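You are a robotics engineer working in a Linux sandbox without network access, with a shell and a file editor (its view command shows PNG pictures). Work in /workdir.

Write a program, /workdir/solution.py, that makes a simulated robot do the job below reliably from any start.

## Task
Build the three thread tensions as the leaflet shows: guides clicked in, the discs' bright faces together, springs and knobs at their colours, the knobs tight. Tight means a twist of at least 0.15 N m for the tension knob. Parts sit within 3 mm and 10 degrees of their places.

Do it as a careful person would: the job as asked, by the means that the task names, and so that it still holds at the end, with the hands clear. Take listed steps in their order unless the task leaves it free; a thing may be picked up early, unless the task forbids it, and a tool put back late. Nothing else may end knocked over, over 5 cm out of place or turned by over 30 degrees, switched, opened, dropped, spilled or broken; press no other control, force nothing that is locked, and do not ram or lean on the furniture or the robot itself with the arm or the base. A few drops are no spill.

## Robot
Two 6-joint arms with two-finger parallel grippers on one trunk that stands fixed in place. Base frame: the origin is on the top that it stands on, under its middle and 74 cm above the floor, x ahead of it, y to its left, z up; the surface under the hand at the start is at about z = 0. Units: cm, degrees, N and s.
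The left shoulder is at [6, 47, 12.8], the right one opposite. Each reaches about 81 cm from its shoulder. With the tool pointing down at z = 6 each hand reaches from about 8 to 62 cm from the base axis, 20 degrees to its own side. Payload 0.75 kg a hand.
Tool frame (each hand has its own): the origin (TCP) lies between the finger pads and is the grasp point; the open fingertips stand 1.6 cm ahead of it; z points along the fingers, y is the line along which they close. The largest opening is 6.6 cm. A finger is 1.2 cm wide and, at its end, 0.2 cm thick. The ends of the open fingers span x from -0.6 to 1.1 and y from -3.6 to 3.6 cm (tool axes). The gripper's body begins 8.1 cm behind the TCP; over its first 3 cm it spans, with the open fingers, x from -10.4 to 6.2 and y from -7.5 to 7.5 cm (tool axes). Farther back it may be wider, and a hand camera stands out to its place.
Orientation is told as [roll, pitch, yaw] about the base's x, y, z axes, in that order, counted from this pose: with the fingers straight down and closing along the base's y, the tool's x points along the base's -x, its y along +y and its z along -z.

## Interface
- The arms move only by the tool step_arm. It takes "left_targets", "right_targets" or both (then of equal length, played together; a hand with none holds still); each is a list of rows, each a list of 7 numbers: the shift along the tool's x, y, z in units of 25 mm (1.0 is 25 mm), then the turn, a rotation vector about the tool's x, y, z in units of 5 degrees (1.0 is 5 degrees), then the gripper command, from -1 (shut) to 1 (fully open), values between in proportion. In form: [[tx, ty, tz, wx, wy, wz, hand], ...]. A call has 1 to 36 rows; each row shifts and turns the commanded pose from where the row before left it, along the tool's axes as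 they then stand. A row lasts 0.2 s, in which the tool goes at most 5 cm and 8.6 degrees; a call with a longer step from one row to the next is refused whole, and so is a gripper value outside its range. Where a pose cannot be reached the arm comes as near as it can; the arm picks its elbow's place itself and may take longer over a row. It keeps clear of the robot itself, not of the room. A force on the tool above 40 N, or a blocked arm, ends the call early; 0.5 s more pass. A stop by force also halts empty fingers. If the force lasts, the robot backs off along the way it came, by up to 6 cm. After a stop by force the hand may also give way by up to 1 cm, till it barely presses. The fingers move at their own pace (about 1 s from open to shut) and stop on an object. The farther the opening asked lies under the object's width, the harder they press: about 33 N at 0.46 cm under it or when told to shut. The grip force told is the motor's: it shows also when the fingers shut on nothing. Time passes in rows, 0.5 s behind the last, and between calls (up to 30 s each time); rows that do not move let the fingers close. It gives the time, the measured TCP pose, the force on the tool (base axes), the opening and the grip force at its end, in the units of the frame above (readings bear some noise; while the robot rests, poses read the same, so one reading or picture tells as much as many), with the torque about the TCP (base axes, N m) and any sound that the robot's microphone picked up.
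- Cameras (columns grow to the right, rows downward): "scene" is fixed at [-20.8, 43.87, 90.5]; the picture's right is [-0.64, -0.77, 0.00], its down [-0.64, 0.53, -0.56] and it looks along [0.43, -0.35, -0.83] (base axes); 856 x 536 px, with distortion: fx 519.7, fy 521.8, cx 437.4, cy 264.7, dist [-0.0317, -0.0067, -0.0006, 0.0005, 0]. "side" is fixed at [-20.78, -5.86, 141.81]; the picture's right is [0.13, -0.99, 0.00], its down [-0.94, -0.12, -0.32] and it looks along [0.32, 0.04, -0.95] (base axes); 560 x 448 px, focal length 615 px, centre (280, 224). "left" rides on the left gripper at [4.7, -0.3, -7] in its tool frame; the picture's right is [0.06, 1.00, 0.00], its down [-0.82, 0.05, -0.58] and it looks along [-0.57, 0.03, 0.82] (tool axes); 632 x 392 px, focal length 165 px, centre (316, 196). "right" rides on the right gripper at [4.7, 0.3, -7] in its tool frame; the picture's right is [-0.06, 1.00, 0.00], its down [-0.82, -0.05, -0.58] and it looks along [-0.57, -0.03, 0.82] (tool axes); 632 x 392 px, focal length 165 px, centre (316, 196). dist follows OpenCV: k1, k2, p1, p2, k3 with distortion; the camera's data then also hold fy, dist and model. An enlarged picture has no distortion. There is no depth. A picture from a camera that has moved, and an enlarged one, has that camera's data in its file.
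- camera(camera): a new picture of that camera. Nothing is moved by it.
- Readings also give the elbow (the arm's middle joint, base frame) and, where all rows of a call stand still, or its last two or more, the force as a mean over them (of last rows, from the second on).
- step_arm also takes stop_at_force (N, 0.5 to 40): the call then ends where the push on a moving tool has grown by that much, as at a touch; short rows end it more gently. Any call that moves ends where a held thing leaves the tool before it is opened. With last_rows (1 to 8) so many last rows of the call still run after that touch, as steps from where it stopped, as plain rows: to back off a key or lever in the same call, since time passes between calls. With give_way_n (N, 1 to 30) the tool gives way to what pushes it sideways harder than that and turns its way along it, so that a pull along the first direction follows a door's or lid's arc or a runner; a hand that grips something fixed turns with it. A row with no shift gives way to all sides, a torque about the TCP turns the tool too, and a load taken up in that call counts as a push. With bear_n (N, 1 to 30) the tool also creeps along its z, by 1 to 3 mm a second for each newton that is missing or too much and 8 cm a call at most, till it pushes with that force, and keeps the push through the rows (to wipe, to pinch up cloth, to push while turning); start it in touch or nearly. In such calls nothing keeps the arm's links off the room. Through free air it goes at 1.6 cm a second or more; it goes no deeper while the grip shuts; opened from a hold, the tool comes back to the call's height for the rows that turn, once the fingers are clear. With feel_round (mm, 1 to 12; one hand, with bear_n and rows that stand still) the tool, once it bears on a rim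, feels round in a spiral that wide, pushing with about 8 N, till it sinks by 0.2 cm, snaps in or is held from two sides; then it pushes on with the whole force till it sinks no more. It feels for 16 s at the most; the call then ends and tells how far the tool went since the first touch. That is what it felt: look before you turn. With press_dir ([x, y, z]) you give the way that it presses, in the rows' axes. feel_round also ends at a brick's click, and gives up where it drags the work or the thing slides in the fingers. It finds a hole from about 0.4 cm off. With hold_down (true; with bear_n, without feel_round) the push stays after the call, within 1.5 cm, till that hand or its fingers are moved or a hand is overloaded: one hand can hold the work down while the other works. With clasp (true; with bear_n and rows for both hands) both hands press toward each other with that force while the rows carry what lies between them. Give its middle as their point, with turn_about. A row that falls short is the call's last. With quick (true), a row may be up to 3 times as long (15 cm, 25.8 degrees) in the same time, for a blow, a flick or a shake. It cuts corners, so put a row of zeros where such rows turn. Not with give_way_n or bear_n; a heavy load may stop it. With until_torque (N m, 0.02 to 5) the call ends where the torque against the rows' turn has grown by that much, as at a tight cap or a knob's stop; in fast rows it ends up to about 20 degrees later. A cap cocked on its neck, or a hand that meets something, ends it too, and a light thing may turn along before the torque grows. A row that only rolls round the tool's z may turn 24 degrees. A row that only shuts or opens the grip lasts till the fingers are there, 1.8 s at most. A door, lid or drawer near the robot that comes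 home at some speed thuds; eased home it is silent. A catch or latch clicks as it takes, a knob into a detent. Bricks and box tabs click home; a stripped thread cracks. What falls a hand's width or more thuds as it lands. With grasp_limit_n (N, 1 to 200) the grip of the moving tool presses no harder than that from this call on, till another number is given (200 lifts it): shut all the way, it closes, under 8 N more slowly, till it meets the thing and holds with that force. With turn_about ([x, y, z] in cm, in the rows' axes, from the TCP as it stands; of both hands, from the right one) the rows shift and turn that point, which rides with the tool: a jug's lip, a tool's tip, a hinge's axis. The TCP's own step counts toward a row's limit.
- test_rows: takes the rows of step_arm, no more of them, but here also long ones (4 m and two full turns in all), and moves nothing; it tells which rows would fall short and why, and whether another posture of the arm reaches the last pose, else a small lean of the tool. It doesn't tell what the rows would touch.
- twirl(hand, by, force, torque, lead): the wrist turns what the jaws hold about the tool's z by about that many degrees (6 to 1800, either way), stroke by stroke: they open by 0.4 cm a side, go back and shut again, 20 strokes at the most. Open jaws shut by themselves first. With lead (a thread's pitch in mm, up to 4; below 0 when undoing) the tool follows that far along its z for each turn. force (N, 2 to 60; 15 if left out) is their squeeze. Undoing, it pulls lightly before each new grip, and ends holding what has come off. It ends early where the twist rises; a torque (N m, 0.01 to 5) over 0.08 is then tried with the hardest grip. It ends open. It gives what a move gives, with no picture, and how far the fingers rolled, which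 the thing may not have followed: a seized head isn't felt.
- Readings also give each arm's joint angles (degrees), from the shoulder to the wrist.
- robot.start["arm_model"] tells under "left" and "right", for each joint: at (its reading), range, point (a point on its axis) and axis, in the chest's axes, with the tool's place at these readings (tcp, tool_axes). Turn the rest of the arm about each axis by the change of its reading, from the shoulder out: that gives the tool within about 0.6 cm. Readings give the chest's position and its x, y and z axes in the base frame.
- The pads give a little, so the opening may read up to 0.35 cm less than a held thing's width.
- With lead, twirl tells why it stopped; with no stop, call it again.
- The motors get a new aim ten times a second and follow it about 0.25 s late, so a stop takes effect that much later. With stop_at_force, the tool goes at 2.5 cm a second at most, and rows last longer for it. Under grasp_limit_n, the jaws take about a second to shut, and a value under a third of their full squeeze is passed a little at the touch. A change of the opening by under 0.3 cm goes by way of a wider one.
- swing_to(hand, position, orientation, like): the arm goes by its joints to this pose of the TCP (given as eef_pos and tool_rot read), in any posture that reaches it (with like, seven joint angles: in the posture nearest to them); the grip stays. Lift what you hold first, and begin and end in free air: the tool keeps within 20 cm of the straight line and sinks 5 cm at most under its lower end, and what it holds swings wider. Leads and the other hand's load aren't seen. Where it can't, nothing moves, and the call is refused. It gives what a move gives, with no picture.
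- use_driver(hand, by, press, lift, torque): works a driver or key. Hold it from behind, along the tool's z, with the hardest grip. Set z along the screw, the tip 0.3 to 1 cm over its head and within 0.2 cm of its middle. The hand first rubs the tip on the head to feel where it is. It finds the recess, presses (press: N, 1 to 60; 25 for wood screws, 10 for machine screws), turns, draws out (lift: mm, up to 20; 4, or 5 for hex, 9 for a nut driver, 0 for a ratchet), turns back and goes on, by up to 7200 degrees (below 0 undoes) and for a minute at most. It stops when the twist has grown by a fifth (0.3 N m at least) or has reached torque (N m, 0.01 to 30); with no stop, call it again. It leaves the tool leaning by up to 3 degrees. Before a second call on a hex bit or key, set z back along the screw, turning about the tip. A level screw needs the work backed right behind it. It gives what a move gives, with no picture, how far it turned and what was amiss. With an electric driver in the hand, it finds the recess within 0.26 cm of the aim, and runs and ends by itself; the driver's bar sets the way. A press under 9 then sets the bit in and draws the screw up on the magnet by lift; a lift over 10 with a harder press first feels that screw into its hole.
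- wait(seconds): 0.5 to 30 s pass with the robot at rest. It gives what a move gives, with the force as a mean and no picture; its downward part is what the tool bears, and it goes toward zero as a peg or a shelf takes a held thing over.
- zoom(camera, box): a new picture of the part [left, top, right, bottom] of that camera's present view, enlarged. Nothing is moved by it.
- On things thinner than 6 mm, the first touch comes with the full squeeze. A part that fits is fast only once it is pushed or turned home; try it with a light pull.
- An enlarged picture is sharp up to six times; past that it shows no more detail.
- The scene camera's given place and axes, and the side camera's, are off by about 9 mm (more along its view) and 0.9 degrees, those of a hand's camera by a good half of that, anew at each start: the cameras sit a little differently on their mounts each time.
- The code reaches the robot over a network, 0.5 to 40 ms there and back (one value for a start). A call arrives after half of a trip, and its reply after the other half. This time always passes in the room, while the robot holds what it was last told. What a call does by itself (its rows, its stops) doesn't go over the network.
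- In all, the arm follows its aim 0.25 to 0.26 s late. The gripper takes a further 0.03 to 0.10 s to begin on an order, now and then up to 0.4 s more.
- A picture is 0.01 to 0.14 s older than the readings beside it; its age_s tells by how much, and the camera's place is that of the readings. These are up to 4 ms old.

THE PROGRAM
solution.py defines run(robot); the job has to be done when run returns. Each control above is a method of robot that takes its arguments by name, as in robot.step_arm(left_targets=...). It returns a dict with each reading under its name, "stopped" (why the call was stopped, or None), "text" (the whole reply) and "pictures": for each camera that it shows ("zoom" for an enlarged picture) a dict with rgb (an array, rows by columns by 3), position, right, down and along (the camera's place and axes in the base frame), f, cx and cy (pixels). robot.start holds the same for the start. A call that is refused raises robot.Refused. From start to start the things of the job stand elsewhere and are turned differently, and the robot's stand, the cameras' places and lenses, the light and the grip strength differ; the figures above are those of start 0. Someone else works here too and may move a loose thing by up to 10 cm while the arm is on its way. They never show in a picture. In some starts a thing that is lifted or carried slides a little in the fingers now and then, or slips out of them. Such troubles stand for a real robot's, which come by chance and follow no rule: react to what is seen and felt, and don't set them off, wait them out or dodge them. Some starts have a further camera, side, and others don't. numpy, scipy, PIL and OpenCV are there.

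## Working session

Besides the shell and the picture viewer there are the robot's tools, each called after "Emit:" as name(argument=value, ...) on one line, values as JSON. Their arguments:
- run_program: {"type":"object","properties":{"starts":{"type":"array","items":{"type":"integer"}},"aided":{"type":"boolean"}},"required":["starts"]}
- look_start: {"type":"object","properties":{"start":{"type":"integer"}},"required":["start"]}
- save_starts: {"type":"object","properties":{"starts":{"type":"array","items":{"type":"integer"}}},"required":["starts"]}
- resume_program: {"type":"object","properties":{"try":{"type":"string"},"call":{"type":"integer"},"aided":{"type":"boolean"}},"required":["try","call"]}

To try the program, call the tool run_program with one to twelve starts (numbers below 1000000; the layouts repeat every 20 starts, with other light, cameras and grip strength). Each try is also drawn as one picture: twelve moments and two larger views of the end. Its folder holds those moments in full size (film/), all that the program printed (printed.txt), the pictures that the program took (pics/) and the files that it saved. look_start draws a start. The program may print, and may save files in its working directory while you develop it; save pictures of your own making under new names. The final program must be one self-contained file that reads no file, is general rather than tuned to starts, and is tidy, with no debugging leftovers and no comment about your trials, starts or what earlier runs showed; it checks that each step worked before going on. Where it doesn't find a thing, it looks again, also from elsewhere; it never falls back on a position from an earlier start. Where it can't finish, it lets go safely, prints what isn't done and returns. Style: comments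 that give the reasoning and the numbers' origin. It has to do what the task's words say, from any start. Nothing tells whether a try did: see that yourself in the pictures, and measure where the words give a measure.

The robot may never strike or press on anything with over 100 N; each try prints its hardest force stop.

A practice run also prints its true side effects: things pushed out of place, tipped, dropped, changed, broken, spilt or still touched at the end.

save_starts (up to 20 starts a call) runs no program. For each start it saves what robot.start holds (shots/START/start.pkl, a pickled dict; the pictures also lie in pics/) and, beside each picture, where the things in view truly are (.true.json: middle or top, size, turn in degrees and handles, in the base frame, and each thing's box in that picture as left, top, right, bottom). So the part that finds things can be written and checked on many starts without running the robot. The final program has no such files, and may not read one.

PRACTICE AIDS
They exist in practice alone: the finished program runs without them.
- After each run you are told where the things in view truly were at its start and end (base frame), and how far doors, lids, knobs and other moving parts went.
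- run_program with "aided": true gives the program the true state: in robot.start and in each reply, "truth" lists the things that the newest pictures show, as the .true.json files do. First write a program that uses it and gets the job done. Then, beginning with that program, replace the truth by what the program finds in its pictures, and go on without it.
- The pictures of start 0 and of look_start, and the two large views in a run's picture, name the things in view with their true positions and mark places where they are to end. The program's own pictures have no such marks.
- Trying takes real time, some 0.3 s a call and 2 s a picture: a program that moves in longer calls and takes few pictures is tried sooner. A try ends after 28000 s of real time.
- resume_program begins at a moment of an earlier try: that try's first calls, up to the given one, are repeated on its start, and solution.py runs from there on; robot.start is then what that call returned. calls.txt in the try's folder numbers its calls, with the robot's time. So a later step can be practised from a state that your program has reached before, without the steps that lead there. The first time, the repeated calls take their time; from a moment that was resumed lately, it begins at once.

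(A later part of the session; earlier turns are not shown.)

```bash
cd /workdir; cat dev/src/60_skills.py
```

```text
# ============================================================================ the hand's skills
class Worker(Arm):
    """An arm that finds its way round the bench, and takes, carries and builds in parts."""

    def __init__(self, robot, side, bench):
        super().__init__(robot, side)
        self.bench, self.sign = bench, 1 if side == "left" else -1
        self.held = self.hold = None        # the kind in the fingers, and its pose in the tool
        self.parked, self.chance = False, np.random.default_rng(0)

    def down_at(self, x, y, z):
        """The tool pointing down at a place in the base frame; y counts toward its own side."""
        return self.calibration.base @ pose(TOOL_DOWN, (x, self.sign * y, z))

    def play(self, rows, **options):
        done = super().play(rows, **options)
        self.bench.fast |= self.held is GUIDE and "snap" in self.reply["text"]
        if self.held and self.opening < 0.6 * width(self.held, self.hold):
            kind, self.held = self.held, None
            self.bench.lost_at[kind.name] = self.tool[:3, 3]
            raise Setback(f"the {kind} slipped out of the fingers")
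        return done

    # ------------------------------------------------------------------ getting about
    def get_ready(self):
        """Goes to its own side, clear of the board, and learns where its camera sits."""
        self.go(self.down_at(24, 47, 26), pace=3)
        self.parked = True
        for opening in (2, FULL_OPENING):
            self.set_grip(opening)
            self.look_at_fingers()

    def find_board(self):
        self.parked = False
        for x, y in ((21, 8), (21, 18), (20, -2), (23, 12)):
            self.go(self.down_at(x, y, 33), pace=3)
            picture = self.robot.camera(camera=self.side)["pictures"][self.side]
            self.balance = white_balance(picture)
            board = spot_board(self.view_of(picture))
            if board is None:
                continue
            before = copy.copy(self.calibration)
            self.calibration.base = inverse(board)
            self.look()
            if self.look(PLATE_Z * EZ, 2).located:
                break
            self.calibration = before
        else:
            raise Setback(f"the {self.side} hand cannot find the board")
        # Pictures from other postures tell the joints' offsets from the board's place.
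        for y, yaw in ((7, 0), (20, 80)):
            self.bench.robot = robot_pillars(self.calibration.base)
            self.gaze(np.array([2.0, self.sign * y, PLATE_Z]), 19, -self.sign * yaw * DEG)
            self.look()

    def park(self):
        if not self.parked:
            self.travel(self.down_at(24, 47, 26))
            self.parked = True

    def arc(self, start, end, attempts):
        """Joint readings, row by row, along an arc that clears everything; None if none is found."""
        points, wanted = hand_points(max(self.opening, self.grip))
        if self.held:
            points = np.vstack([points, placed(self.hold, self.held.corners)])
            wanted = np.r_[wanted, np.zeros(len(self.held.corners))]
        pillars, (lowest, highest) = self.bench.pillars(), self.chain.limits.T
        levers = np.array([55, 55, 40, 25, 28, 30])     # cm that the hand moves per radian

        def curve(bends, count):
            t = np.linspace(0, 1, count)[:, None]
            t = t / 2 + (1 - np.cos(np.pi * t)) / 4     # slow at both ends
            return (start + (end - start) * t * t * (3 - 2 * t)
                    + 3 * t * (1 - t) * (bends[0] * (1 - t) + bends[1] * t))

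        # Leaning the shoulder back lifts the hand; if no lift does, ever wider arcs are tried.
        for attempt in range(attempts):
            bends = attempt // 8 * self.chance.normal(size=(2, 6)) * DEG * (3, 2, 4, 0, 2, 8)
            bends[:, 1] -= attempt % 8 * 5 * DEG
            length = np.linalg.norm(np.diff(curve(bends, 20), axis=0) * levers, axis=1).sum()
            path = curve(bends, int(length / 1.5) + 5)
            if ((path[1:] < lowest) | (path[1:] > highest)).any():
                continue
            tools = np.array([self.calibration.forward(q)[0] for q in path])
            room = clearance(tools, (points, wanted), pillars).min(0)
            # Under way the hand strays by up to a cm; near the ends it is slow and exact.
            needed = np.min([room[i] - 0.25 + 0.15 * apart(tools[:, :3, 3], tools[i, :3, 3])
                             for i in (0, -1)], 0)
            if (room > np.minimum(needed, 1.5)).all():
                return curve(bends, int(length / 2.8) + 5)[1:]
        return None

    def travel(self, goal):
        """Goes to a pose by the joints."""
        end = self.joints_for(goal)
        end = end if end is None else solve_joints(self.calibration.forward, goal, end)
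        if end is None:
            raise Setback("a pose is out of the arm's reach")
        legs = [self.arc(self.q, end, 32)]
        if legs[0] is None:     # between the pole and the leaflet the wrist has no room to roll
            aside = self.joints_for(self.down_at(19, 24, 16))[:5]
            stops = [self.q, np.r_[aside, self.q[5]], np.r_[aside, end[5]], end]
            legs = [self.arc(a, b, 120) for a, b in zip(stops, stops[1:])]
        if any(leg is None for leg in legs):
            raise Setback("there is no clear way for the hand")
        self.follow(np.vstack(legs))

    def gaze(self, point, distance, yaw=None, unlike=()):
        """Brings the camera to look at a point, if need be from another side than before."""
        self.grip = FULL_OPENING
        hand, pillars, options = hand_points(FULL_OPENING), self.bench.pillars(), []
        slant = (8 if distance > 22 else 20) * DEG      # far views must pass above the fingers
        ahead = self.calibration.mount[:3, 3] + distance * (turn(-slant * EY) @ EZ)
        for angle, lean in itertools.product(np.arange(-180, 180, 15) * DEG, (12, -5, 30, 45)):
            R = turn(angle * EZ) @ turn(-lean * DEG * EY) @ TOOL_DOWN
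            tool = pose(R, point - R @ ahead)
            q = self.joints_for(tool)
            if q is None or clearance(tool, hand, pillars).min() < 1.5:
                continue
            sight = placed(tool, self.calibration.mount[:3, 3]) - point
            cost = abs(q - self.q).sum() / 2 if yaw is None else abs(wrapped(angle - yaw))
            cost += abs(lean - 12) / 15 + 3 * hidden(point, sight, pillars)
            cost += sum(8 * max(0, 0.6 - angle_between(sight, view.eye - point)) for view in unlike)
            options.append((cost, tool))
        if not options:
            raise Setback("the camera cannot get near enough")
        self.travel(min(options, key=lambda option: option[0])[1])

    # ------------------------------------------------------------------ loose parts
    def survey(self, point, yaw=None):
        point = point * (1, 1, 0) + MAT_Z * EZ
        self.gaze(point, 26, yaw)
        self.bench.take_in(self.look(point, 2.5))

    def inspect(self, part):
        """Measures a part from two sides; None if it is not there."""
        bench, views = self.bench, []
        for _ in range(2):
            self.gaze(part.place, 18, unlike=views)
            self.look()
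            views.append(self.look(part.place, 4))
        bench.loose.remove(part)
        taken = [other.place for other in bench.loose + bench.built]
        seen = search(views, part.kind, [part.place], 1.5, taken)
        print('inspected', part.kind, part.place, part.likeness, seen.place, seen.likeness)  # DEV
        if seen.credible:
            bench.loose.append(seen)
            return seen
        bench.mirages.append(part.place)
        if not 0 < part.likeness < 0.75:        # it was there, so it has been moved
            bench.lost_at[part.kind.name] = part.place
        return None

    def take_hold(self, part, tool):
        """Looks at a part once more from just above and grips it; tells if it is held as meant."""
        kind = part.kind
        expected = width(kind, inverse(tool) @ part.pose)
        self.grip = expected + SPARE
        self.travel(raised(tool, HOVER))
        self.look()
        view = self.look(part.place, 3)
        T = fit_pose([view], kind, part.pose, (0.3, 0.3, 0.02, 0.01, 0.01, 0.1), (0.35, 0.2, 0.12, 0.07))
        print('hover', kind, gap(part.pose, T) / U, likeness([view], kind, T, True))  # DEV
        if not Part(kind, T, likeness([view], kind, T, any_colour=True) + 0.08).credible:
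            part.likeness = 0
            raise Setback(f"the {kind} does not lie as it did")
        tool = T @ inverse(part.pose) @ tool
        self.settle(raised(tool, min(HOVER, kind.half + 1)), 0.15)
        aim = tool
        for _ in range(4):
            self.go(aim, pace=0.6, learn=False)
            miss = gap(self.tool, tool)[:3]
            if abs(miss).max() < 0.11:
                break
            aim = shifted(aim, np.clip(miss / 2, -0.1, 0.1))
        print('at grip', gap(tool, self.tool) / U)  # DEV
        # A spring is open wire, so it is squeezed no harder than it needs.
        self.set_grip(0, grasp_limit_n=15 if kind.name == "spring" else 200)
        print('gripped', self.opening, expected, gap(tool, self.tool) / U)  # DEV
        if abs(self.opening - expected + 0.08) > 0.25:
            part.likeness = 0
            self.set_grip(expected + SPARE)
            raise Setback(f"the fingers missed the {kind}")
        # The pads have centred the part and turned it square to them.
        hold = min((inverse(self.tool) @ other for other in kind.alike(T)), key=lambda H: H[2, 2])
        across = hold[:3, np.argmax(abs(hold[1, :2]))] if kind is GUIDE else EY - hold[1, 2] * hold[:3, 2]
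        R = swing(across * np.sign(across[1]), EY) @ hold[:3, :3]
        self.held, self.hold = kind, pose(R, hold[:3, 3] * (1, 0, 1))
        return np.linalg.norm(miss) < 0.4

    def measure_hold(self):
        """Looks how the part sits in the fingers now; it may have slid or swung."""
        self.look()
        view = self.look(placed(self.tool, self.hold[:3, 3]), 4)
        axes = both(view.tool[:3, :3])

        def fit(step, spread):
            T = fit_pose([view], self.held, view.tool @ nudged(self.hold, np.array(step)),
                         axes @ np.diag(np.square(spread)) @ axes.T)
            return likeness([view], self.held, T, any_colour=True), inverse(view.tool) @ T

        merit, hold = fit(np.zeros(6), (0.06, 0.02, 0.02, 0.005, 0.01, 0.01))
        print('hold', self.hold[:3, 3], gap(self.hold, hold) / U, merit)  # DEV
        slid = max((fit((x, 0, z, 0, swung * DEG, 0), (0.2, 0.02, 0.2, 0.01, 0.15, 0.01))
                    for x in (-0.3, 0, 0.3) for z in (0, 0.3) for swung in (-25, 0, 25)),
                   key=lambda fitted: fitted[0])
        print('slid', gap(self.hold, slid[1]) / U, slid[0])  # DEV
        if slid[0] > merit + 0.08 and self.held is not GUIDE:   # edge on, a guide shows too little
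            merit, hold = slid
        change, self.hold = gap(self.hold, hold), hold
        return np.linalg.norm(change[3:])

    def let_go(self, rise):
        self.held = None
        self.set_grip(self.opening + SPARE)
        self.go(raised(self.tool, rise), pace=1.0)

    def set_down(self, spots, tilts):
        """Sets the held part down on a free spot and looks how it came to rest."""
        kind = self.held
        for tilt, spot in itertools.product(tilts, spots):
            for _, T, tool in rest_stances(self, self.bench, kind, self.hold, spot, tilt)[:1]:
                self.travel(raised(tool, 2))
                if self.measure_hold() < 20 * DEG:
                    tool = T @ inverse(self.hold)
                self.settle(raised(tool, 0.5), 0.3)
                self.go(raised(tool, -0.05), pace=0.2, learn=False)
                print('set down', gap(tool, self.tool) / U)  # DEV
                self.let_go(HOVER)
                self.bench.loose.append(Part(kind, T, 0))
                self.survey(spot)
                return
        raise Setback(f"there is no free spot for the {kind}")

    # ------------------------------------------------------------------ building in
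    def height_over(self, T):
        """How far the held part is above a pose."""
        return (self.tool @ self.hold)[2, 3] - T[2, 3]

    def bring_over(self, target):
        """Carries the held part to just above its post or slot.

        Returns the pose that it is to end in, turned as suits the hand.
        """
        for _ in range(3):
            options = build_stances(self, self.bench, self.held, self.hold, target)
            if not options:
                break
            if self.held.name == "knob":
                options.sort(key=lambda way: -self.free_turn(way[2], self.joints_for(way[2]), 1))
            end = options[0][1]
            self.travel(raised(end, entry_height(self.held, end) + 1.2) @ inverse(self.hold))
            if self.measure_hold() < 5 * DEG:
                return end
        raise Setback(f"the {self.held} sits askew in the fingers")

    def enter(self, end):
        """Feels the held part into the mouth of its slot or onto its post; tells if it is in.

        The push is only half a cm, some 4 N: more would swing a disc out of the fingers.
        """
        # A guide sticks in its slot's chamfer; the others must pass that of the post.
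        depth = 0.1 if self.held is GUIDE else 0.3
        mouth = raised(end, entry_height(self.held, end))
        aim = mouth @ inverse(self.hold)
        self.settle(raised(aim, 0.3), 0.06)
        push = raised(aim, -0.55)
        for radius in (0, 0.12, 0.18, 0.25):
            ring = [shifted(push, step) for step in circle(radius, 0, 6) if radius]
            self.go(*ring, push, pace=0.3 + 4 * radius, learn=False)
            print('enter', self.height_over(mouth), gap(aim, self.tool) / U)  # DEV
            if self.height_over(mouth) < -depth:
                return True
            if self.height_over(mouth) < -0.1:      # the chamfer has it and will centre it
                push = raised(push, -0.12)
            else:
                push = shifted(push, gap(self.tool, aim)[:3] * (0.7, 0.7, 0))
        return False

    def build_in(self, target):
        for _ in range(2 if self.held is GUIDE else 3):
            end = self.bring_over(target)
            # A guide may have slid unseen; the press feels for the slot by itself.
            if (self.enter(end) or self.held is GUIDE) and self.bring_home(end):
                return
            self.go(raised(self.tool, entry_height(self.held, end) + 1.2 - self.height_over(end)),
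                    pace=0.6, learn=False)
        raise Setback(f"the {self.held} does not go in")

    def bring_home(self, end):
        """Takes a part that is in the mouth the rest of the way, and lets go if it gets there."""
        rise = entry_height(self.held, end) + 2
        skill = {"guide": self.click_in, "knob": self.screw_down}.get(self.held.name, self.slide_down)
        try:
            home = skill(end)
        except Setback:         # the part may be fast by now, and lifting it would lift the plate
            self.let_go(rise)
            raise
        if home:
            self.let_go(rise)
        return home

    def slide_down(self, end):
        """The part is let go a little above its place, before the fingertips meet the stack."""
        for height in (0.25, 0.1, 0):
            self.go(raised(end, height) @ inverse(self.hold), pace=0.4, learn=False)
            print('lowered', self.height_over(end), gap(end @ inverse(self.hold), self.tool) / U)  # DEV
            if self.height_over(end) < 0.5:
                break
        return self.height_over(end) < 1.0

    def click_in(self, end):
        """Presses a guide down; tells if it is in its slot.  Only a snap counts as clicked in."""
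        down = self.tool[:3, :3].T @ -EZ
        self.play([np.zeros(6)] * 6, bear_n=20, feel_round=3, press_dir=down.tolist())
        print('pressed', self.height_over(end), self.bench.fast)  # DEV
        return self.bench.fast or self.height_over(end) < 0.7

    def free_turn(self, tool, q, way):
        """How far the wrist can roll from a pose: in one call, and with room left to tighten."""
        most = np.clip(140 * DEG - way * self.chain.rolled(q), 0.01, 261 * DEG)
        angles = np.arange(0, most, 10 * DEG)
        tools = [tool @ pose(turn(way * angle * EZ)) for angle in angles]
        room = clearance(tools, hand_points(FULL_OPENING), self.bench.robot)[1]
        return angles[np.cumprod(room >= min(0, room[0])).sum() - 1]

    def twist(self):
        return abs(np.array(self.reply[self.side + "_moment"]) @ self.read[:3, 2])

    def stroke(self, middle):
        """Turns the held knob about its post as far as the wrist goes; tells if it is tight."""
        R = (self.tool @ self.hold)[:3, :3]
        R, arc = swing(R[:, 2], EZ) @ R, self.free_turn(self.tool, self.q, 1)
        goals = [pose(turn(-angle * EZ) @ R, middle) @ inverse(self.hold)
                 for angle in np.linspace(0, arc, int(arc / 0.138) + 2)[1:]]
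        goals = list(itertools.takewhile(lambda goal: self.joints_for(goal) is not None, goals))
        if not goals or self.go(*goals, learn=False, until_torque=0.15):
            return False
        # The wrist's friction reads as up to 0.15 N m, so 0.4 is well over the 0.15 asked for.
        for _ in range(15):
            print('tighten', self.q[5] / DEG, self.twist(), self.opening)  # DEV
            if self.twist() >= 0.4 or self.chain.rolled(self.q) > 166 * DEG:
                break
            self.roll(4 * DEG)
        return self.twist() >= 0.36

    def regrip(self, middle):
        """Opens the fingers round a knob, rolls the wrist back and grips it square."""
        kind, self.held = self.held, None
        self.set_grip(2 * kind.radius + 1.7)
        self.hold = pose(TOOL_DOWN, PAD - (0.08, 0, 0.1))

        def square():
            R = swing(self.tool[:3, 2], -EZ) @ self.tool[:3, :3]
            return pose(R, middle - R @ self.hold[:3, 3])

        if self.adrift or (abs(gap(self.tool, square())) > np.repeat([0.25, 2 * DEG], 3)).any():
            self.go(square(), learn=False)
        self.roll(-self.free_turn(self.tool, self.q, -1))
        self.settle(square(), 0.12)
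        self.set_grip(0)
        self.held = kind

    def screw_down(self, end):
        # The knob rests 0.42 below the post's top, and its thread has a pitch of 0.1.
        height = min(entry_height(self.held, end) - 0.42, self.height_over(end) + 0.1)
        for count in range(20):
            start = self.chain.rolled(self.q)
            tight = self.stroke(end[:3, 3] + (height - (0.05 if count else 0.4)) * EZ)
            print('stroke', count, (self.chain.rolled(self.q) - start) / DEG, self.height_over(end), self.twist(), self.opening)  # DEV
            if tight:
                self.bench.fast = True
                return True
            height = max(0, height - 0.1 * (self.chain.rolled(self.q) - start) / (2 * np.pi))
            self.regrip(end[:3, 3] + height * EZ)
        raise Setback(f"the {self.held} does not get tight")

    def seen_at(self, kind, target):
        """The part as a picture shows it in its slot or on its post, at any height, or None."""
        self.gaze(target[:3, 3], 17)
        view = self.look(target[:3, 3], 4)
        parts = []
        for height in np.arange(0, entry_height(kind, target) - 0.1, 0.2):
            T = fit_pose([view], kind, raised(target, height), (0.04, 0.04, 0.08, 0.01, 0.01, 0.02),
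                         (0.12, 0.07))
            parts.append(Part(kind, T, likeness([view], kind, T)))
        print('built?', kind, np.array([p.likeness for p in parts[::-1]]))  # DEV
        best = max(parts, key=lambda part: part.likeness + 0.08 * (part is parts[0]))
        return best if best.likeness > 0.48 else None
```

```bash
cd /workdir; cat dev/src/70_job.py
```

```text
# ============================================================================ the job
class Job:
    def __init__(self, robot):
        self.bench = Bench()
        self.arms = [Worker(robot, side, self.bench) for side in ("left", "right")]
        self.searches = 0

    def use(self, arm):
        """The arms work one at a time; the other waits on its own side."""
        for other in self.arms:
            if other is not arm:
                other.park()
        arm.parked = False
        return arm

    def nearest(self, point):
        """The arm at work if its camera gets near the point, else the nearer one."""
        reach = [apart(point, arm.shoulder) for arm in self.arms]
        reach = [0 if r < 66 and not arm.parked else r for r, arm in zip(reach, self.arms)]
        return self.use(self.arms[np.argmin(reach)])

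    def get_ready(self):
        for arm in self.arms:
            arm.get_ready()
        for arm in self.arms:
            self.use(arm).find_board()
            for x in (4, -9):
                arm.survey(np.array([x, 23.0 * arm.sign, 0]), 0)

    def find(self, kind):
        """The loose part to take next; the table is searched if one is missing."""
        def same(other):
            return other is kind or other.name == kind.name == "disc"

        needed = sum(same(step[0]) for step in self.bench.steps)
        side = 1 if kind.name in ("disc", "seat") else -1
        near = self.bench.lost_at.get(kind.name, np.array([-3.0, 23 * side, 0]))
        spots = [np.array([x, y, 0.0]) for x in (-20, -9, 4, 14) for y in range(-45, 46, 18)]
        for count, spot in enumerate([near, near] + sorted(spots, key=lambda s: apart(s, near))):
            parts = [part for part in self.bench.loose if same(part.kind)]
            # One that is hidden by its fellows shows up once they are gone.
            if len(parts) >= needed or (count > 5 and any(part.kind is kind for part in parts)):
                break
            self.searches += 1
            with contextlib.suppress(Setback):
                self.nearest(spot).survey(spot, wrapped(2.4 * self.searches) / 2)
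        parts = [part for part in self.bench.loose if same(part.kind)]
        right = [part for part in parts if part.kind is kind]
        # A disc that has come to lie on its other face is turned over at once.
        surplus = len(parts) - len(right) > sum(same(s[0]) and s[0] is not kind for s in self.bench.steps)
        short = len(right) < sum(step[0] is kind for step in self.bench.steps)
        parts = [part for part in parts if part not in right] if surplus and short else right
        if not parts:
            self.bench.mirages = []
            raise Setback(f"no {kind} is to be seen on the table")
        return parts

    def fetch(self, kind, target):
        """Gets a part into a hand that can build it in."""
        for _ in range(10):
            part = min(self.find(kind), key=lambda part: (
                not part.on_plate, part.at_home, not part.upright, apart(part.place, target[:3, 3])))
            if not (part.upright and part.likeness > 0.75) or kind is GUIDE or part.on_plate:
                part = self.nearest(part.place).inspect(part)
                if part is None:
                    continue
            arm, tool, tilt = plan(self.arms, self.bench, part, kind, target)
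            print('plan', part.kind, part.place, part.pose[:3, 2], part.likeness, arm.side, tool[:3, 2], tilt)  # DEV
            well_held = self.use(arm).take_hold(part, tool)
            self.bench.loose.remove(part)
            arm.go(raised(arm.tool, HOVER), pace=0.6)
            if well_held and tilt is None:
                return arm
            arm.set_down(self.bench.free_spots(self.arms), (tilt or 0, *rest_tilts(kind)))
        raise Setback(f"no {kind} could be taken the right way up")

    def free_hands(self):
        """After a setback: what is still held is set down, and the hand goes up."""
        for arm in self.arms:
            if not arm.parked:
                with contextlib.suppress(Setback):
                    if not arm.held:
                        arm.set_grip(max(arm.grip, 2))
                    arm.go(raised(arm.tool, np.clip(12 - arm.tool[2, 3], 0, HOVER)), pace=1.0)
                if arm.held:
                    with contextlib.suppress(Setback):
                        arm.set_down(self.bench.free_spots(self.arms), rest_tilts(arm.held))

    def check(self, kind, target):
        """Whether the part is seen at its place; one that is only half way in is brought home."""
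        for _ in range(3):
            part = self.nearest(target[:3, 3]).seen_at(kind, target)
            if part is None:
                return False
            if part.place[2] < target[2, 3] + 0.25 and (
                    self.bench.fast or kind.name not in ("guide", "knob")):
                return True
            arm, tool, end = plan_to_finish(self.arms, self.bench, part, target)
            self.use(arm).take_hold(part, tool)
            if not arm.bring_home(end):
                break
        raise Setback(f"the {kind} does not go all the way in")

    def do_step(self, kind, target):
        self.bench.fast = False
        for attempt in range(8):
            try:
                # A part that slipped out over its post may have fallen into place.
                if not (attempt and self.check(kind, target)):
                    self.fetch(kind, target).build_in(target)
                    if not self.check(kind, target):
                        self.bench.lost_at[kind.name] = target[:3, 3]
                        raise Setback(f"the {kind} is not seen at its place")
                self.bench.built.append(Part(kind, target))
                return True
            except Setback as setback:
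                print(f"Trying again: {setback}.")
                self.free_hands()
        return False


def run(robot):
    job = Job(robot)
    steps = job.bench.steps
    try:
        job.get_ready()
        print([(str(p.kind), p.place.round(1).tolist(), round(float(p.likeness), 2)) for p in job.bench.loose])  # DEV
        while steps and job.do_step(*steps[0][:2]):
            steps.pop(0)
    except (Setback, robot.Refused) as trouble:
        print(f"Giving up: {trouble}.")
    for arm in job.arms:
        with contextlib.suppress(Setback, robot.Refused):
            arm.park()
    for kind, _, post in steps:
        print(f"Not done: the {kind} of the {post} tension.")
    if not steps:
        print("The three tensions are built.")
```

```bash
cd /workdir; cat dev/src/20_view.py dev/src/35_room.py
```

```text
# ============================================================================ pictures
def camera_pose(picture):
    axes = np.array([picture["right"], picture["down"], picture["along"]]).T
    return pose(Rotation.from_matrix(axes).as_matrix(), picture["position"])


def chroma(rgb):
    """Red against green and yellow against blue; shade changes them little."""
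    r, g, b = np.moveaxis(np.asarray(rgb, np.float32), -1, 0)
    return np.stack([r - g, (r + g) / 2 - b], -1) / (r + g + b + 15)[..., None]


def sample(image, pixels):
    """Interpolates an image at an (n, m, 2) array of pixels; zero outside."""
    pixels = np.clip(pixels, -9, 9999).astype(np.float32)
    return cv2.remap(image, pixels[..., 0], pixels[..., 1], cv2.INTER_LINEAR)


class View:
    """A picture of a hand camera, with the poses of the camera and the tool."""

    def __init__(self, picture, balance, camera, tool, opening):
        rgb = np.asarray(picture["rgb"])
        # A burnt-out white has lost its cast, so it must not be balanced.
        burnt = np.clip((rgb.min(2, keepdims=True) - 215.0) / 40, 0, 1)
        self.rgb = (rgb * (burnt + (1 - burnt) * balance)).astype(np.float32)
        self.layers = {}
        self.f = picture["f"]
        self.centre = np.array([picture["cx"], picture["cy"]]) - 0.5
        self.size = np.array(self.rgb.shape[1::-1])
        self.camera, self.tool, self.opening = camera, tool, opening

    @property
    def eye(self):
        return self.camera[:3, 3]

    def depth(self, points):
        return (points - self.eye) @ self.camera[:3, 2]

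    def scale(self, point):
        """Pixels per cm."""
        return self.f / max(self.depth(point), 3)

    def pixels(self, points):
        local = (points - self.eye) @ self.camera[:3, :3]
        return self.centre + self.f * local[..., :2] / np.maximum(local[..., 2:], 1e-3)

    def rays(self, pixels):
        flat = (np.asarray(pixels, float) - self.centre) / self.f
        return flat @ self.camera[:3, :2].T + self.camera[:3, 2]

    def on_level(self, pixels, z):
        rays = self.rays(pixels)
        return self.eye + rays * (z - self.eye[2]) / np.minimum(rays[..., 2:], -1e-3)

    def shows(self, points, margin=3):
        pixels = self.pixels(points)
        return ((pixels > margin) & (pixels < self.size - 1 - margin)).all(-1)

    def normals(self, points, along, outward):
        """Unit normals, in the picture, of edges in space."""
        pixels = self.pixels(points)
        t = unit(self.pixels(points + 0.01 * along) - pixels)
        n = np.c_[-t[:, 1], t[:, 0]]
        side = ((self.pixels(points + 0.01 * outward) - pixels) * n).sum(1)
        return n * np.sign(side)[:, None]

    def slopes(self, points, normals):
        """Pixels that each point moves along its normal per cm that it moves in space."""
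        flat = (self.pixels(points) - self.centre) / self.f
        local = np.c_[normals, -(normals * flat).sum(1)]
        return self.f / self.depth(points)[:, None] * local @ self.camera[:3, :3].T

    def profiles(self, points, normals, reach):
        steps = np.arange(-reach, reach + 1)[None, :, None]
        return sample(self.rgb, self.pixels(points)[:, None] + steps * normals[:, None])

    def edge_field(self, blur):
        """Each pixel's edge as a vector at twice its normal's angle, of length 1 if distinct."""
        if blur not in self.layers:
            logs = np.log(cv2.GaussianBlur(self.rgb, (0, 0), 0.8) + 20)
            gy, gx = np.gradient(logs, axis=(0, 1))
            tensor = np.dstack([(gx * gx - gy * gy).sum(2), 2 * (gx * gy).sum(2),
                                (gx * gx + gy * gy).sum(2)])
            tensor = cv2.GaussianBlur(tensor, (0, 0), blur)
            self.layers[blur] = tensor[..., :2] / (tensor[..., 2:] + 0.025 ** 2)   # grain of wood
        return self.layers[blur]

    def mask(self, colour):
        """1 where the picture has a part's colour.  Chrome is grey, unlike mat and wood."""
        if colour not in self.layers:
            rgb = cv2.GaussianBlur(self.rgb, (0, 0), 0.8)
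            (red, yellow), light = np.moveaxis(chroma(rgb), -1, 0), rgb.mean(2)
            dark = light < 0.5 * np.clip(np.percentile(light, 75), 110, 170)
            grey = (abs(yellow - 0.03) < 0.055) & (abs(red - yellow / 2) < 0.04) & ~dark
            masks = {"red": (red > 0.17) & (yellow < red),
                     "green": (red < -0.08) & (yellow > -0.015),
                     "yellow": yellow > np.interp(red, (0.025, 0.07, 0.2), (0.135, 0.21, 0.34)),
                     "dark": dark & (abs(yellow) < 0.1) & (abs(red) < 0.08),
                     # Wood and mat blend into a thin grey line where they meet.
                     "bright": cv2.morphologyEx(np.uint8(grey), cv2.MORPH_OPEN, np.ones((3, 3)))}
            self.layers.update({name: mask.astype(np.float32) for name, mask in masks.items()})
        return self.layers[colour]

    def behind_fingers(self, points, margin=0.04):
        """Whether the line of sight to each point passes through one of the finger wedges."""
        back = inverse(self.tool)
        eye, points = placed(back, self.eye), placed(back, points)
        hidden = np.zeros(points.shape[:-1], bool)
        for side in (1, -1):
            faces = np.array([[0, 0, 1], [0, -side, 0], [-1, 0, FLARE[0]], [1, 0, FLARE[1]],
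                              [0, side, FLARE[2]]])
            corner = np.array([[0, 0, TIP_Z], [0, side * self.opening / 2, 0],
                               [TIP_X[0], 0, TIP_Z], [TIP_X[1], 0, TIP_Z],
                               [0, side * (self.opening / 2 + TIP_THICK), TIP_Z]])
            room = (faces * (corner - eye)).sum(1) + margin
            rate = (points - eye) @ faces.T + 1e-9
            enter = np.where(rate < 0, room / rate, 0).max(-1)
            leave = np.minimum(np.where(rate > 0, room / rate, 1).min(-1), 1)
            hidden |= enter < leave
        return hidden


def crossing(profiles, merit, half):
    """Where each profile passes from one colour to the other, at its place of best merit.

    Returns which profiles have such a place, and its distance from their middle in pixels.
    """
    reach = merit.shape[1] // 2
    merit = merit * (1 - 0.5 * (np.arange(-reach, reach + 1) / (reach + 1)) ** 2)
    best, rows = merit.argmax(1), np.arange(len(merit))
    piece = profiles[rows[:, None], best[:, None] + np.arange(2 * half + 1)]
    span = piece[:, :1] - piece[:, -1:]
    inner = ((piece - piece[:, -1:]) * span).sum(2) / ((span * span).sum(2) + 1e-6)
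    return merit[rows, best] > 0, best - reach - half + inner.clip(-0.2, 1.2).sum(1) - 0.5


def steepness(profiles, half):
    end = profiles.shape[1] - half
    return np.linalg.norm(profiles[:, half + 1:end + 1] - profiles[:, half - 1:end - 1], axis=2)


def straight_edge(a, b, outward, count, margin):
    a, b = np.array(a, float), np.array(b, float)
    return [np.r_[a + (b - a) * t, unit(b - a), outward]
            for t in np.linspace(margin, 1 - margin, count)]


def board_edges():
    """Rows of point, direction, outward direction, inner chroma and outer chroma."""
    rows = []

    def add(edge, inner, outer):
        rows.extend(np.r_[e, chroma(RGB[inner]), chroma(RGB[outer])] for e in edge)

    def add_box(xs, ys, z, counts, margins, inner, outer):
        for x, y, side in zip(xs, ys, (-1, 1)):
            add(straight_edge((x, ys[0], z), (x, ys[1], z), side * EX, counts[0], margins[0])
                + straight_edge((xs[0], y, z), (xs[1], y, z), side * EY, counts[1], margins[1]),
                inner, outer)

    ends = np.array([-1, 1])
    for colour, y in POST_Y.items():
        for radius, side in zip(RING_RADII, ends):
            add([np.r_[radius * e + (0, y, PLATE_Z), np.cross(EZ, e), side * e]
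                 for e in circle(1, 0, 24)], colour, "white")
        add_box(LABEL_X, y + LABEL_HALF * ends, PLATE_Z, (14, 4), (0.03, 0.2), colour, "white")
    add_box(MAT_X, MAT_Y * ends, MAT_Z, (60, 30), (0.02, 0.03), "mat", "wood")
    for y in COLUMNS:
        add_box(HOLDER_X + HOLDER_HALF * ends, HOLDER_HALF * ends - y, HOLDER_TOP, (4, 4),
                (0.22, 0.22), "wood", "mat")
    return np.array(rows)


BOARD_EDGES = board_edges()


def board_marks(view, reach):
    """Points on the board's colour edges, their normals and where the picture has them."""
    edges = BOARD_EDGES[view.shows(BOARD_EDGES[:, :3])]
    if not len(edges):
        return edges[:, :3], edges[:, :2], edges[:, 0]
    points, inner, outer = edges[:, :3], edges[:, None, 9:11], edges[:, None, 11:13]
    # Where the camera sees a holder's side, wood meets blue at the foot of that side.
    facing = ((view.eye - points) * edges[:, 6:9]).sum(1) > 0
    points[(points[:, 2] == HOLDER_TOP) & facing, 2] = MAT_Z
    normals = view.normals(points, edges[:, 3:6], edges[:, 6:9])
    half = 2 if view.f < 200 else 3         # a printed ring is 4 pixels wide unenlarged
    profiles = view.profiles(points, normals, reach + half)
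    before, after = profiles[:, :-2 * half], profiles[:, 2 * half:]
    misfit = ((chroma(before) - inner) ** 2 + (chroma(after) - outer) ** 2).sum(2)
    fits = (misfit < 0.3 * ((inner - outer) ** 2).sum(2))
    fits &= np.minimum(before.max(2), after.max(2)) > 60        # darker ones are fingers
    found, offsets = crossing(profiles, fits * (steepness(profiles, half) - 8), half)
    return points[found], normals[found], offsets[found]


def finger_marks(view, reach):
    """As board_marks, for the outline of the two dark fingertips, in the tool's frame."""
    edges = []
    for side in (1, -1):
        far, near = (np.array([x, side * view.opening / 2, TIP_Z]) for x in TIP_X)
        back = near + side * TIP_THICK * EY
        edges += straight_edge(near, far, EZ - side * EY, 10, 0.15)
        edges += straight_edge(far, far + (-2 * FLARE[0], 0, -2), -side * EY, 10, 0.08)
        edges += straight_edge(back, back + (2 * FLARE[1], 2 * side * FLARE[2], -2), EX, 10, 0.08)
    edges = np.array(edges)
    points, half = edges[:, :3], 3
    normals = view.normals(points, edges[:, 3:6], edges[:, 6:9])
    profiles = view.profiles(points, normals, reach + half)
    light = profiles.max(2)
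    fits = light[:, 2 * half:] > 1.5 * light[:, :-2 * half] + 10
    found, offsets = crossing(profiles, fits * steepness(profiles, half), half)
    found &= view.shows(points, 8)
    return points[found], normals[found], offsets[found]


def locate_camera(view, marks, doubt, least):
    """Moves view.camera till the marks lie on their edges; doubt is its covariance so far.

    Returns the information matrix of the fit, or None (and leaves the camera where it was)
    unless at least `least` marks, and most of those found, agree to a pixel.
    """
    start, stiffness = view.camera, np.linalg.inv(doubt)
    # Three standard deviations in pixels, for things some 12 cm away.
    spread = np.sqrt(doubt.diagonal())
    reach = int(np.clip(3 * view.f * (spread[:3].max() / 12 + spread[3:].max()), 6, 60))
    while True:
        points, normals, offsets = marks(view, reach)
        if len(points) < least:
            break
        seen = view.pixels(points) + offsets[:, None] * normals
        for _ in range(5):
            miss = ((view.pixels(points) - seen) * normals).sum(1)
            slopes = view.slopes(points, normals)
            J = np.c_[-slopes, np.cross(slopes, points - view.eye)]
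            weight = 3 / (1 + (miss / max(0.5, reach / 6)) ** 2)    # an edge is good to 0.6 px
            information = J.T @ (J * weight[:, None])
            pull = J.T @ (weight * miss) + stiffness @ gap(start, view.camera)
            view.camera = nudged(view.camera, -np.linalg.solve(information + stiffness, pull))
        if reach == 3:
            if (abs(miss) < 1.2).sum() >= max(least, 0.7 * len(miss)):
                return information
            break
        reach = max(3, int(reach * 0.6))
    view.camera = start
    return None


def level_grid(half, cell, z):
    ticks = np.arange(-half, half + cell / 2, cell)
    return np.stack(np.meshgrid(ticks, ticks, [z], indexing="ij"), -1)[:, :, 0]


def white_balance(picture):
    """Gains that undo a camera's cast: the bluest of the table is the mat, of known colour."""
    rgb = cv2.GaussianBlur(np.asarray(picture["rgb"], np.float32), (0, 0), 1.5)
    rgb = rgb[:len(rgb) * 2 // 5].reshape(-1, 3)            # the rest shows the fingers
    rgb = rgb[(rgb.max(1) > 70) & (rgb.max(1) < 240)]
    yellow = chroma(rgb)[:, 1]
    gains = RGB["mat"] / np.median(rgb[yellow < np.percentile(yellow, 5) + 0.03], axis=0)
    return gains / gains.prod() ** (1 / 3)


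def spot_board(view):
    """A rough pose of the board in the view's frame, or None: a white plate on a blue mat."""
    grid = level_grid(60, 0.5, PLATE_Z) + view.eye * (1, 1, 0)
    plan = sample(cv2.GaussianBlur(view.rgb, (0, 0), 0.7), view.pixels(grid))
    blue = (chroma(plan)[..., 1] < -0.035) & (plan.max(2) > 50)
    if not blue.any():
        return None
    light = (plan.max(2) > 1.1 * np.median(plan[blue][:, 2])) & ~blue
    white = light & (chroma(plan)[..., 1] < 0.08)
    plan = np.dstack([blue, (light * 1.0 + white) / 2]).astype(np.float32)
    patch = level_grid(15, 0.5, 0)
    best, found = 1.5, None                 # 2 is a perfect match; the plate gets about 1.85
    for yaw in np.arange(-88, 90, 4) * DEG:                     # its print faces the robot
        x, y, _ = np.moveaxis(patch @ turn(yaw * EZ), -1, 0)
        outside = np.max([PLATE_X[0] - x, x - PLATE_X[1], abs(y) - PLATE_Y], 0)
        drawn = np.dstack([(outside > 1.5) & (outside < 3), outside < 0]).astype(np.float32)
        match = cv2.matchTemplate(plan, drawn / drawn.sum((0, 1)), cv2.TM_CCORR)
        i, j = np.unravel_index(match.argmax(), match.shape)
        if match[i, j] > best:
            middle = grid[i + len(patch) // 2, j + len(patch) // 2]
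            best, found = match[i, j], pose(turn(yaw * EZ), middle * (1, 1, 0))
    return found


# ============================================================================ the room
# Rows of x from, x to, y from, y to and top: the board, the plate and the guides' holders.
BLOCKS = np.array(
    [[MAT_X[0] - RIM, MAT_X[1] + RIM, -MAT_Y - RIM, MAT_Y + RIM, MAT_Z],
     [PLATE_X[0] - FOOT, PLATE_X[1] + FOOT, -PLATE_Y - FOOT, PLATE_Y + FOOT, FOOT_Z],
     [PLATE_X[0], PLATE_X[1], -PLATE_Y, PLATE_Y, PLATE_Z]]
    + [[HOLDER_X - HOLDER_HALF, HOLDER_X + HOLDER_HALF, -y - HOLDER_HALF, -y + HOLDER_HALF,
        HOLDER_TOP] for y in COLUMNS])


def beside_blocks(points):
    x, y = points[..., :1], points[..., 1:2]
    return np.max([BLOCKS[:, 0] - x, x - BLOCKS[:, 1], BLOCKS[:, 2] - y, y - BLOCKS[:, 3]], 0)


def ground(points):
    """The height of the surface under each point."""
    return ((beside_blocks(points) < 0) * BLOCKS[:, 4]).max(-1)


def hand_points(opening):
    """Points on the hand's surface in the tool's frame, and the room that each should have."""
    points = [(TIP_X[0] - FLARE[0] * d + u * (TIP_X[1] - TIP_X[0] + (FLARE[0] + FLARE[1]) * d),
               side * (opening / 2 + v * (TIP_THICK + FLARE[2] * d)), TIP_Z - d)
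              for d in (0, 0.5, 1, 1.7, 2.5, 3.5, 4.5, 6, 7.5, 9)
              for u in (0, 0.5, 1) for v in (0, 1) for side in (1, -1)]
    # The gripper's body and the wrist, as the robot's description gives them.
    points += itertools.product(np.linspace(-10.4, 6.2, 8), np.linspace(-7.5, 7.5, 7), [-8.1])
    points += itertools.product(np.linspace(-10.4, 6.2, 5), np.linspace(-7.5, 7.5, 5), [-12])
    points = np.vstack([points, circle(5, -17, 8), circle(5, -22, 8)])
    return points, np.clip(0.15 * (TIP_Z - points[:, 2]) - 0.05, -0.05, 0.6)


def clearance(tools, hand, pillars):
    """The room that the hand has to spare at each pose: to the surfaces, and to the things.

    Things are given as pillars: rows of x, y, radius and top.
    """
    points, wanted = hand
    tools = np.asarray(tools)
    points = points @ np.swapaxes(tools[..., :3, :3], -1, -2) + tools[..., None, :3, 3]
    z = points[..., 2:]
    blocks = np.maximum(beside_blocks(points), z - BLOCKS[:, 4]).min(-1)
    beside = np.hypot(points[..., :1] - pillars[:, 0], points[..., 1:2] - pillars[:, 1])
    things = np.maximum(beside - pillars[:, 2], z - pillars[:, 3]).min(-1)
    leaflet = LEAFLET_X + 0.3 * points[..., 2] - points[..., 0]     # it leans back more than that
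    return np.array([(np.minimum(blocks, z[..., 0]) - wanted).min(-1),
                     (np.minimum(things, leaflet) - wanted).min(-1)])


def hidden(point, sight, pillars):
    """Whether a block or another thing stands on the line from a point to point + sight."""
    line = point + sight * np.linspace(0.04, 1, 40)[:, None]
    x, y, radius, top = pillars[np.hypot(*(pillars[:, :2] - point[:2]).T) > 1.2].T
    within = (np.hypot(line[:, :1] - x, line[:, 1:2] - y) < radius + 0.6) & (line[:, 2:] < top + 0.6)
    return within.any() or (line[:, 2] < ground(line) + 0.3).any()


def robot_pillars(base):
    """The camera pole and the two arms' feet, for this pose of the robot's base."""
    rows = np.array([[0, 0, 5.2, 3.8], [0, 0, 3.7, 10.5], [0, 0, 2.2, 200]]
                    + [[6, y, r, top] for y in (47, -47) for r, top in ((11.5, 0.8), (7.5, 16))])
    rows[:, :2] = placed(base, rows[:, :3] * (1, 1, 0))[:, :2]
    return rows
```

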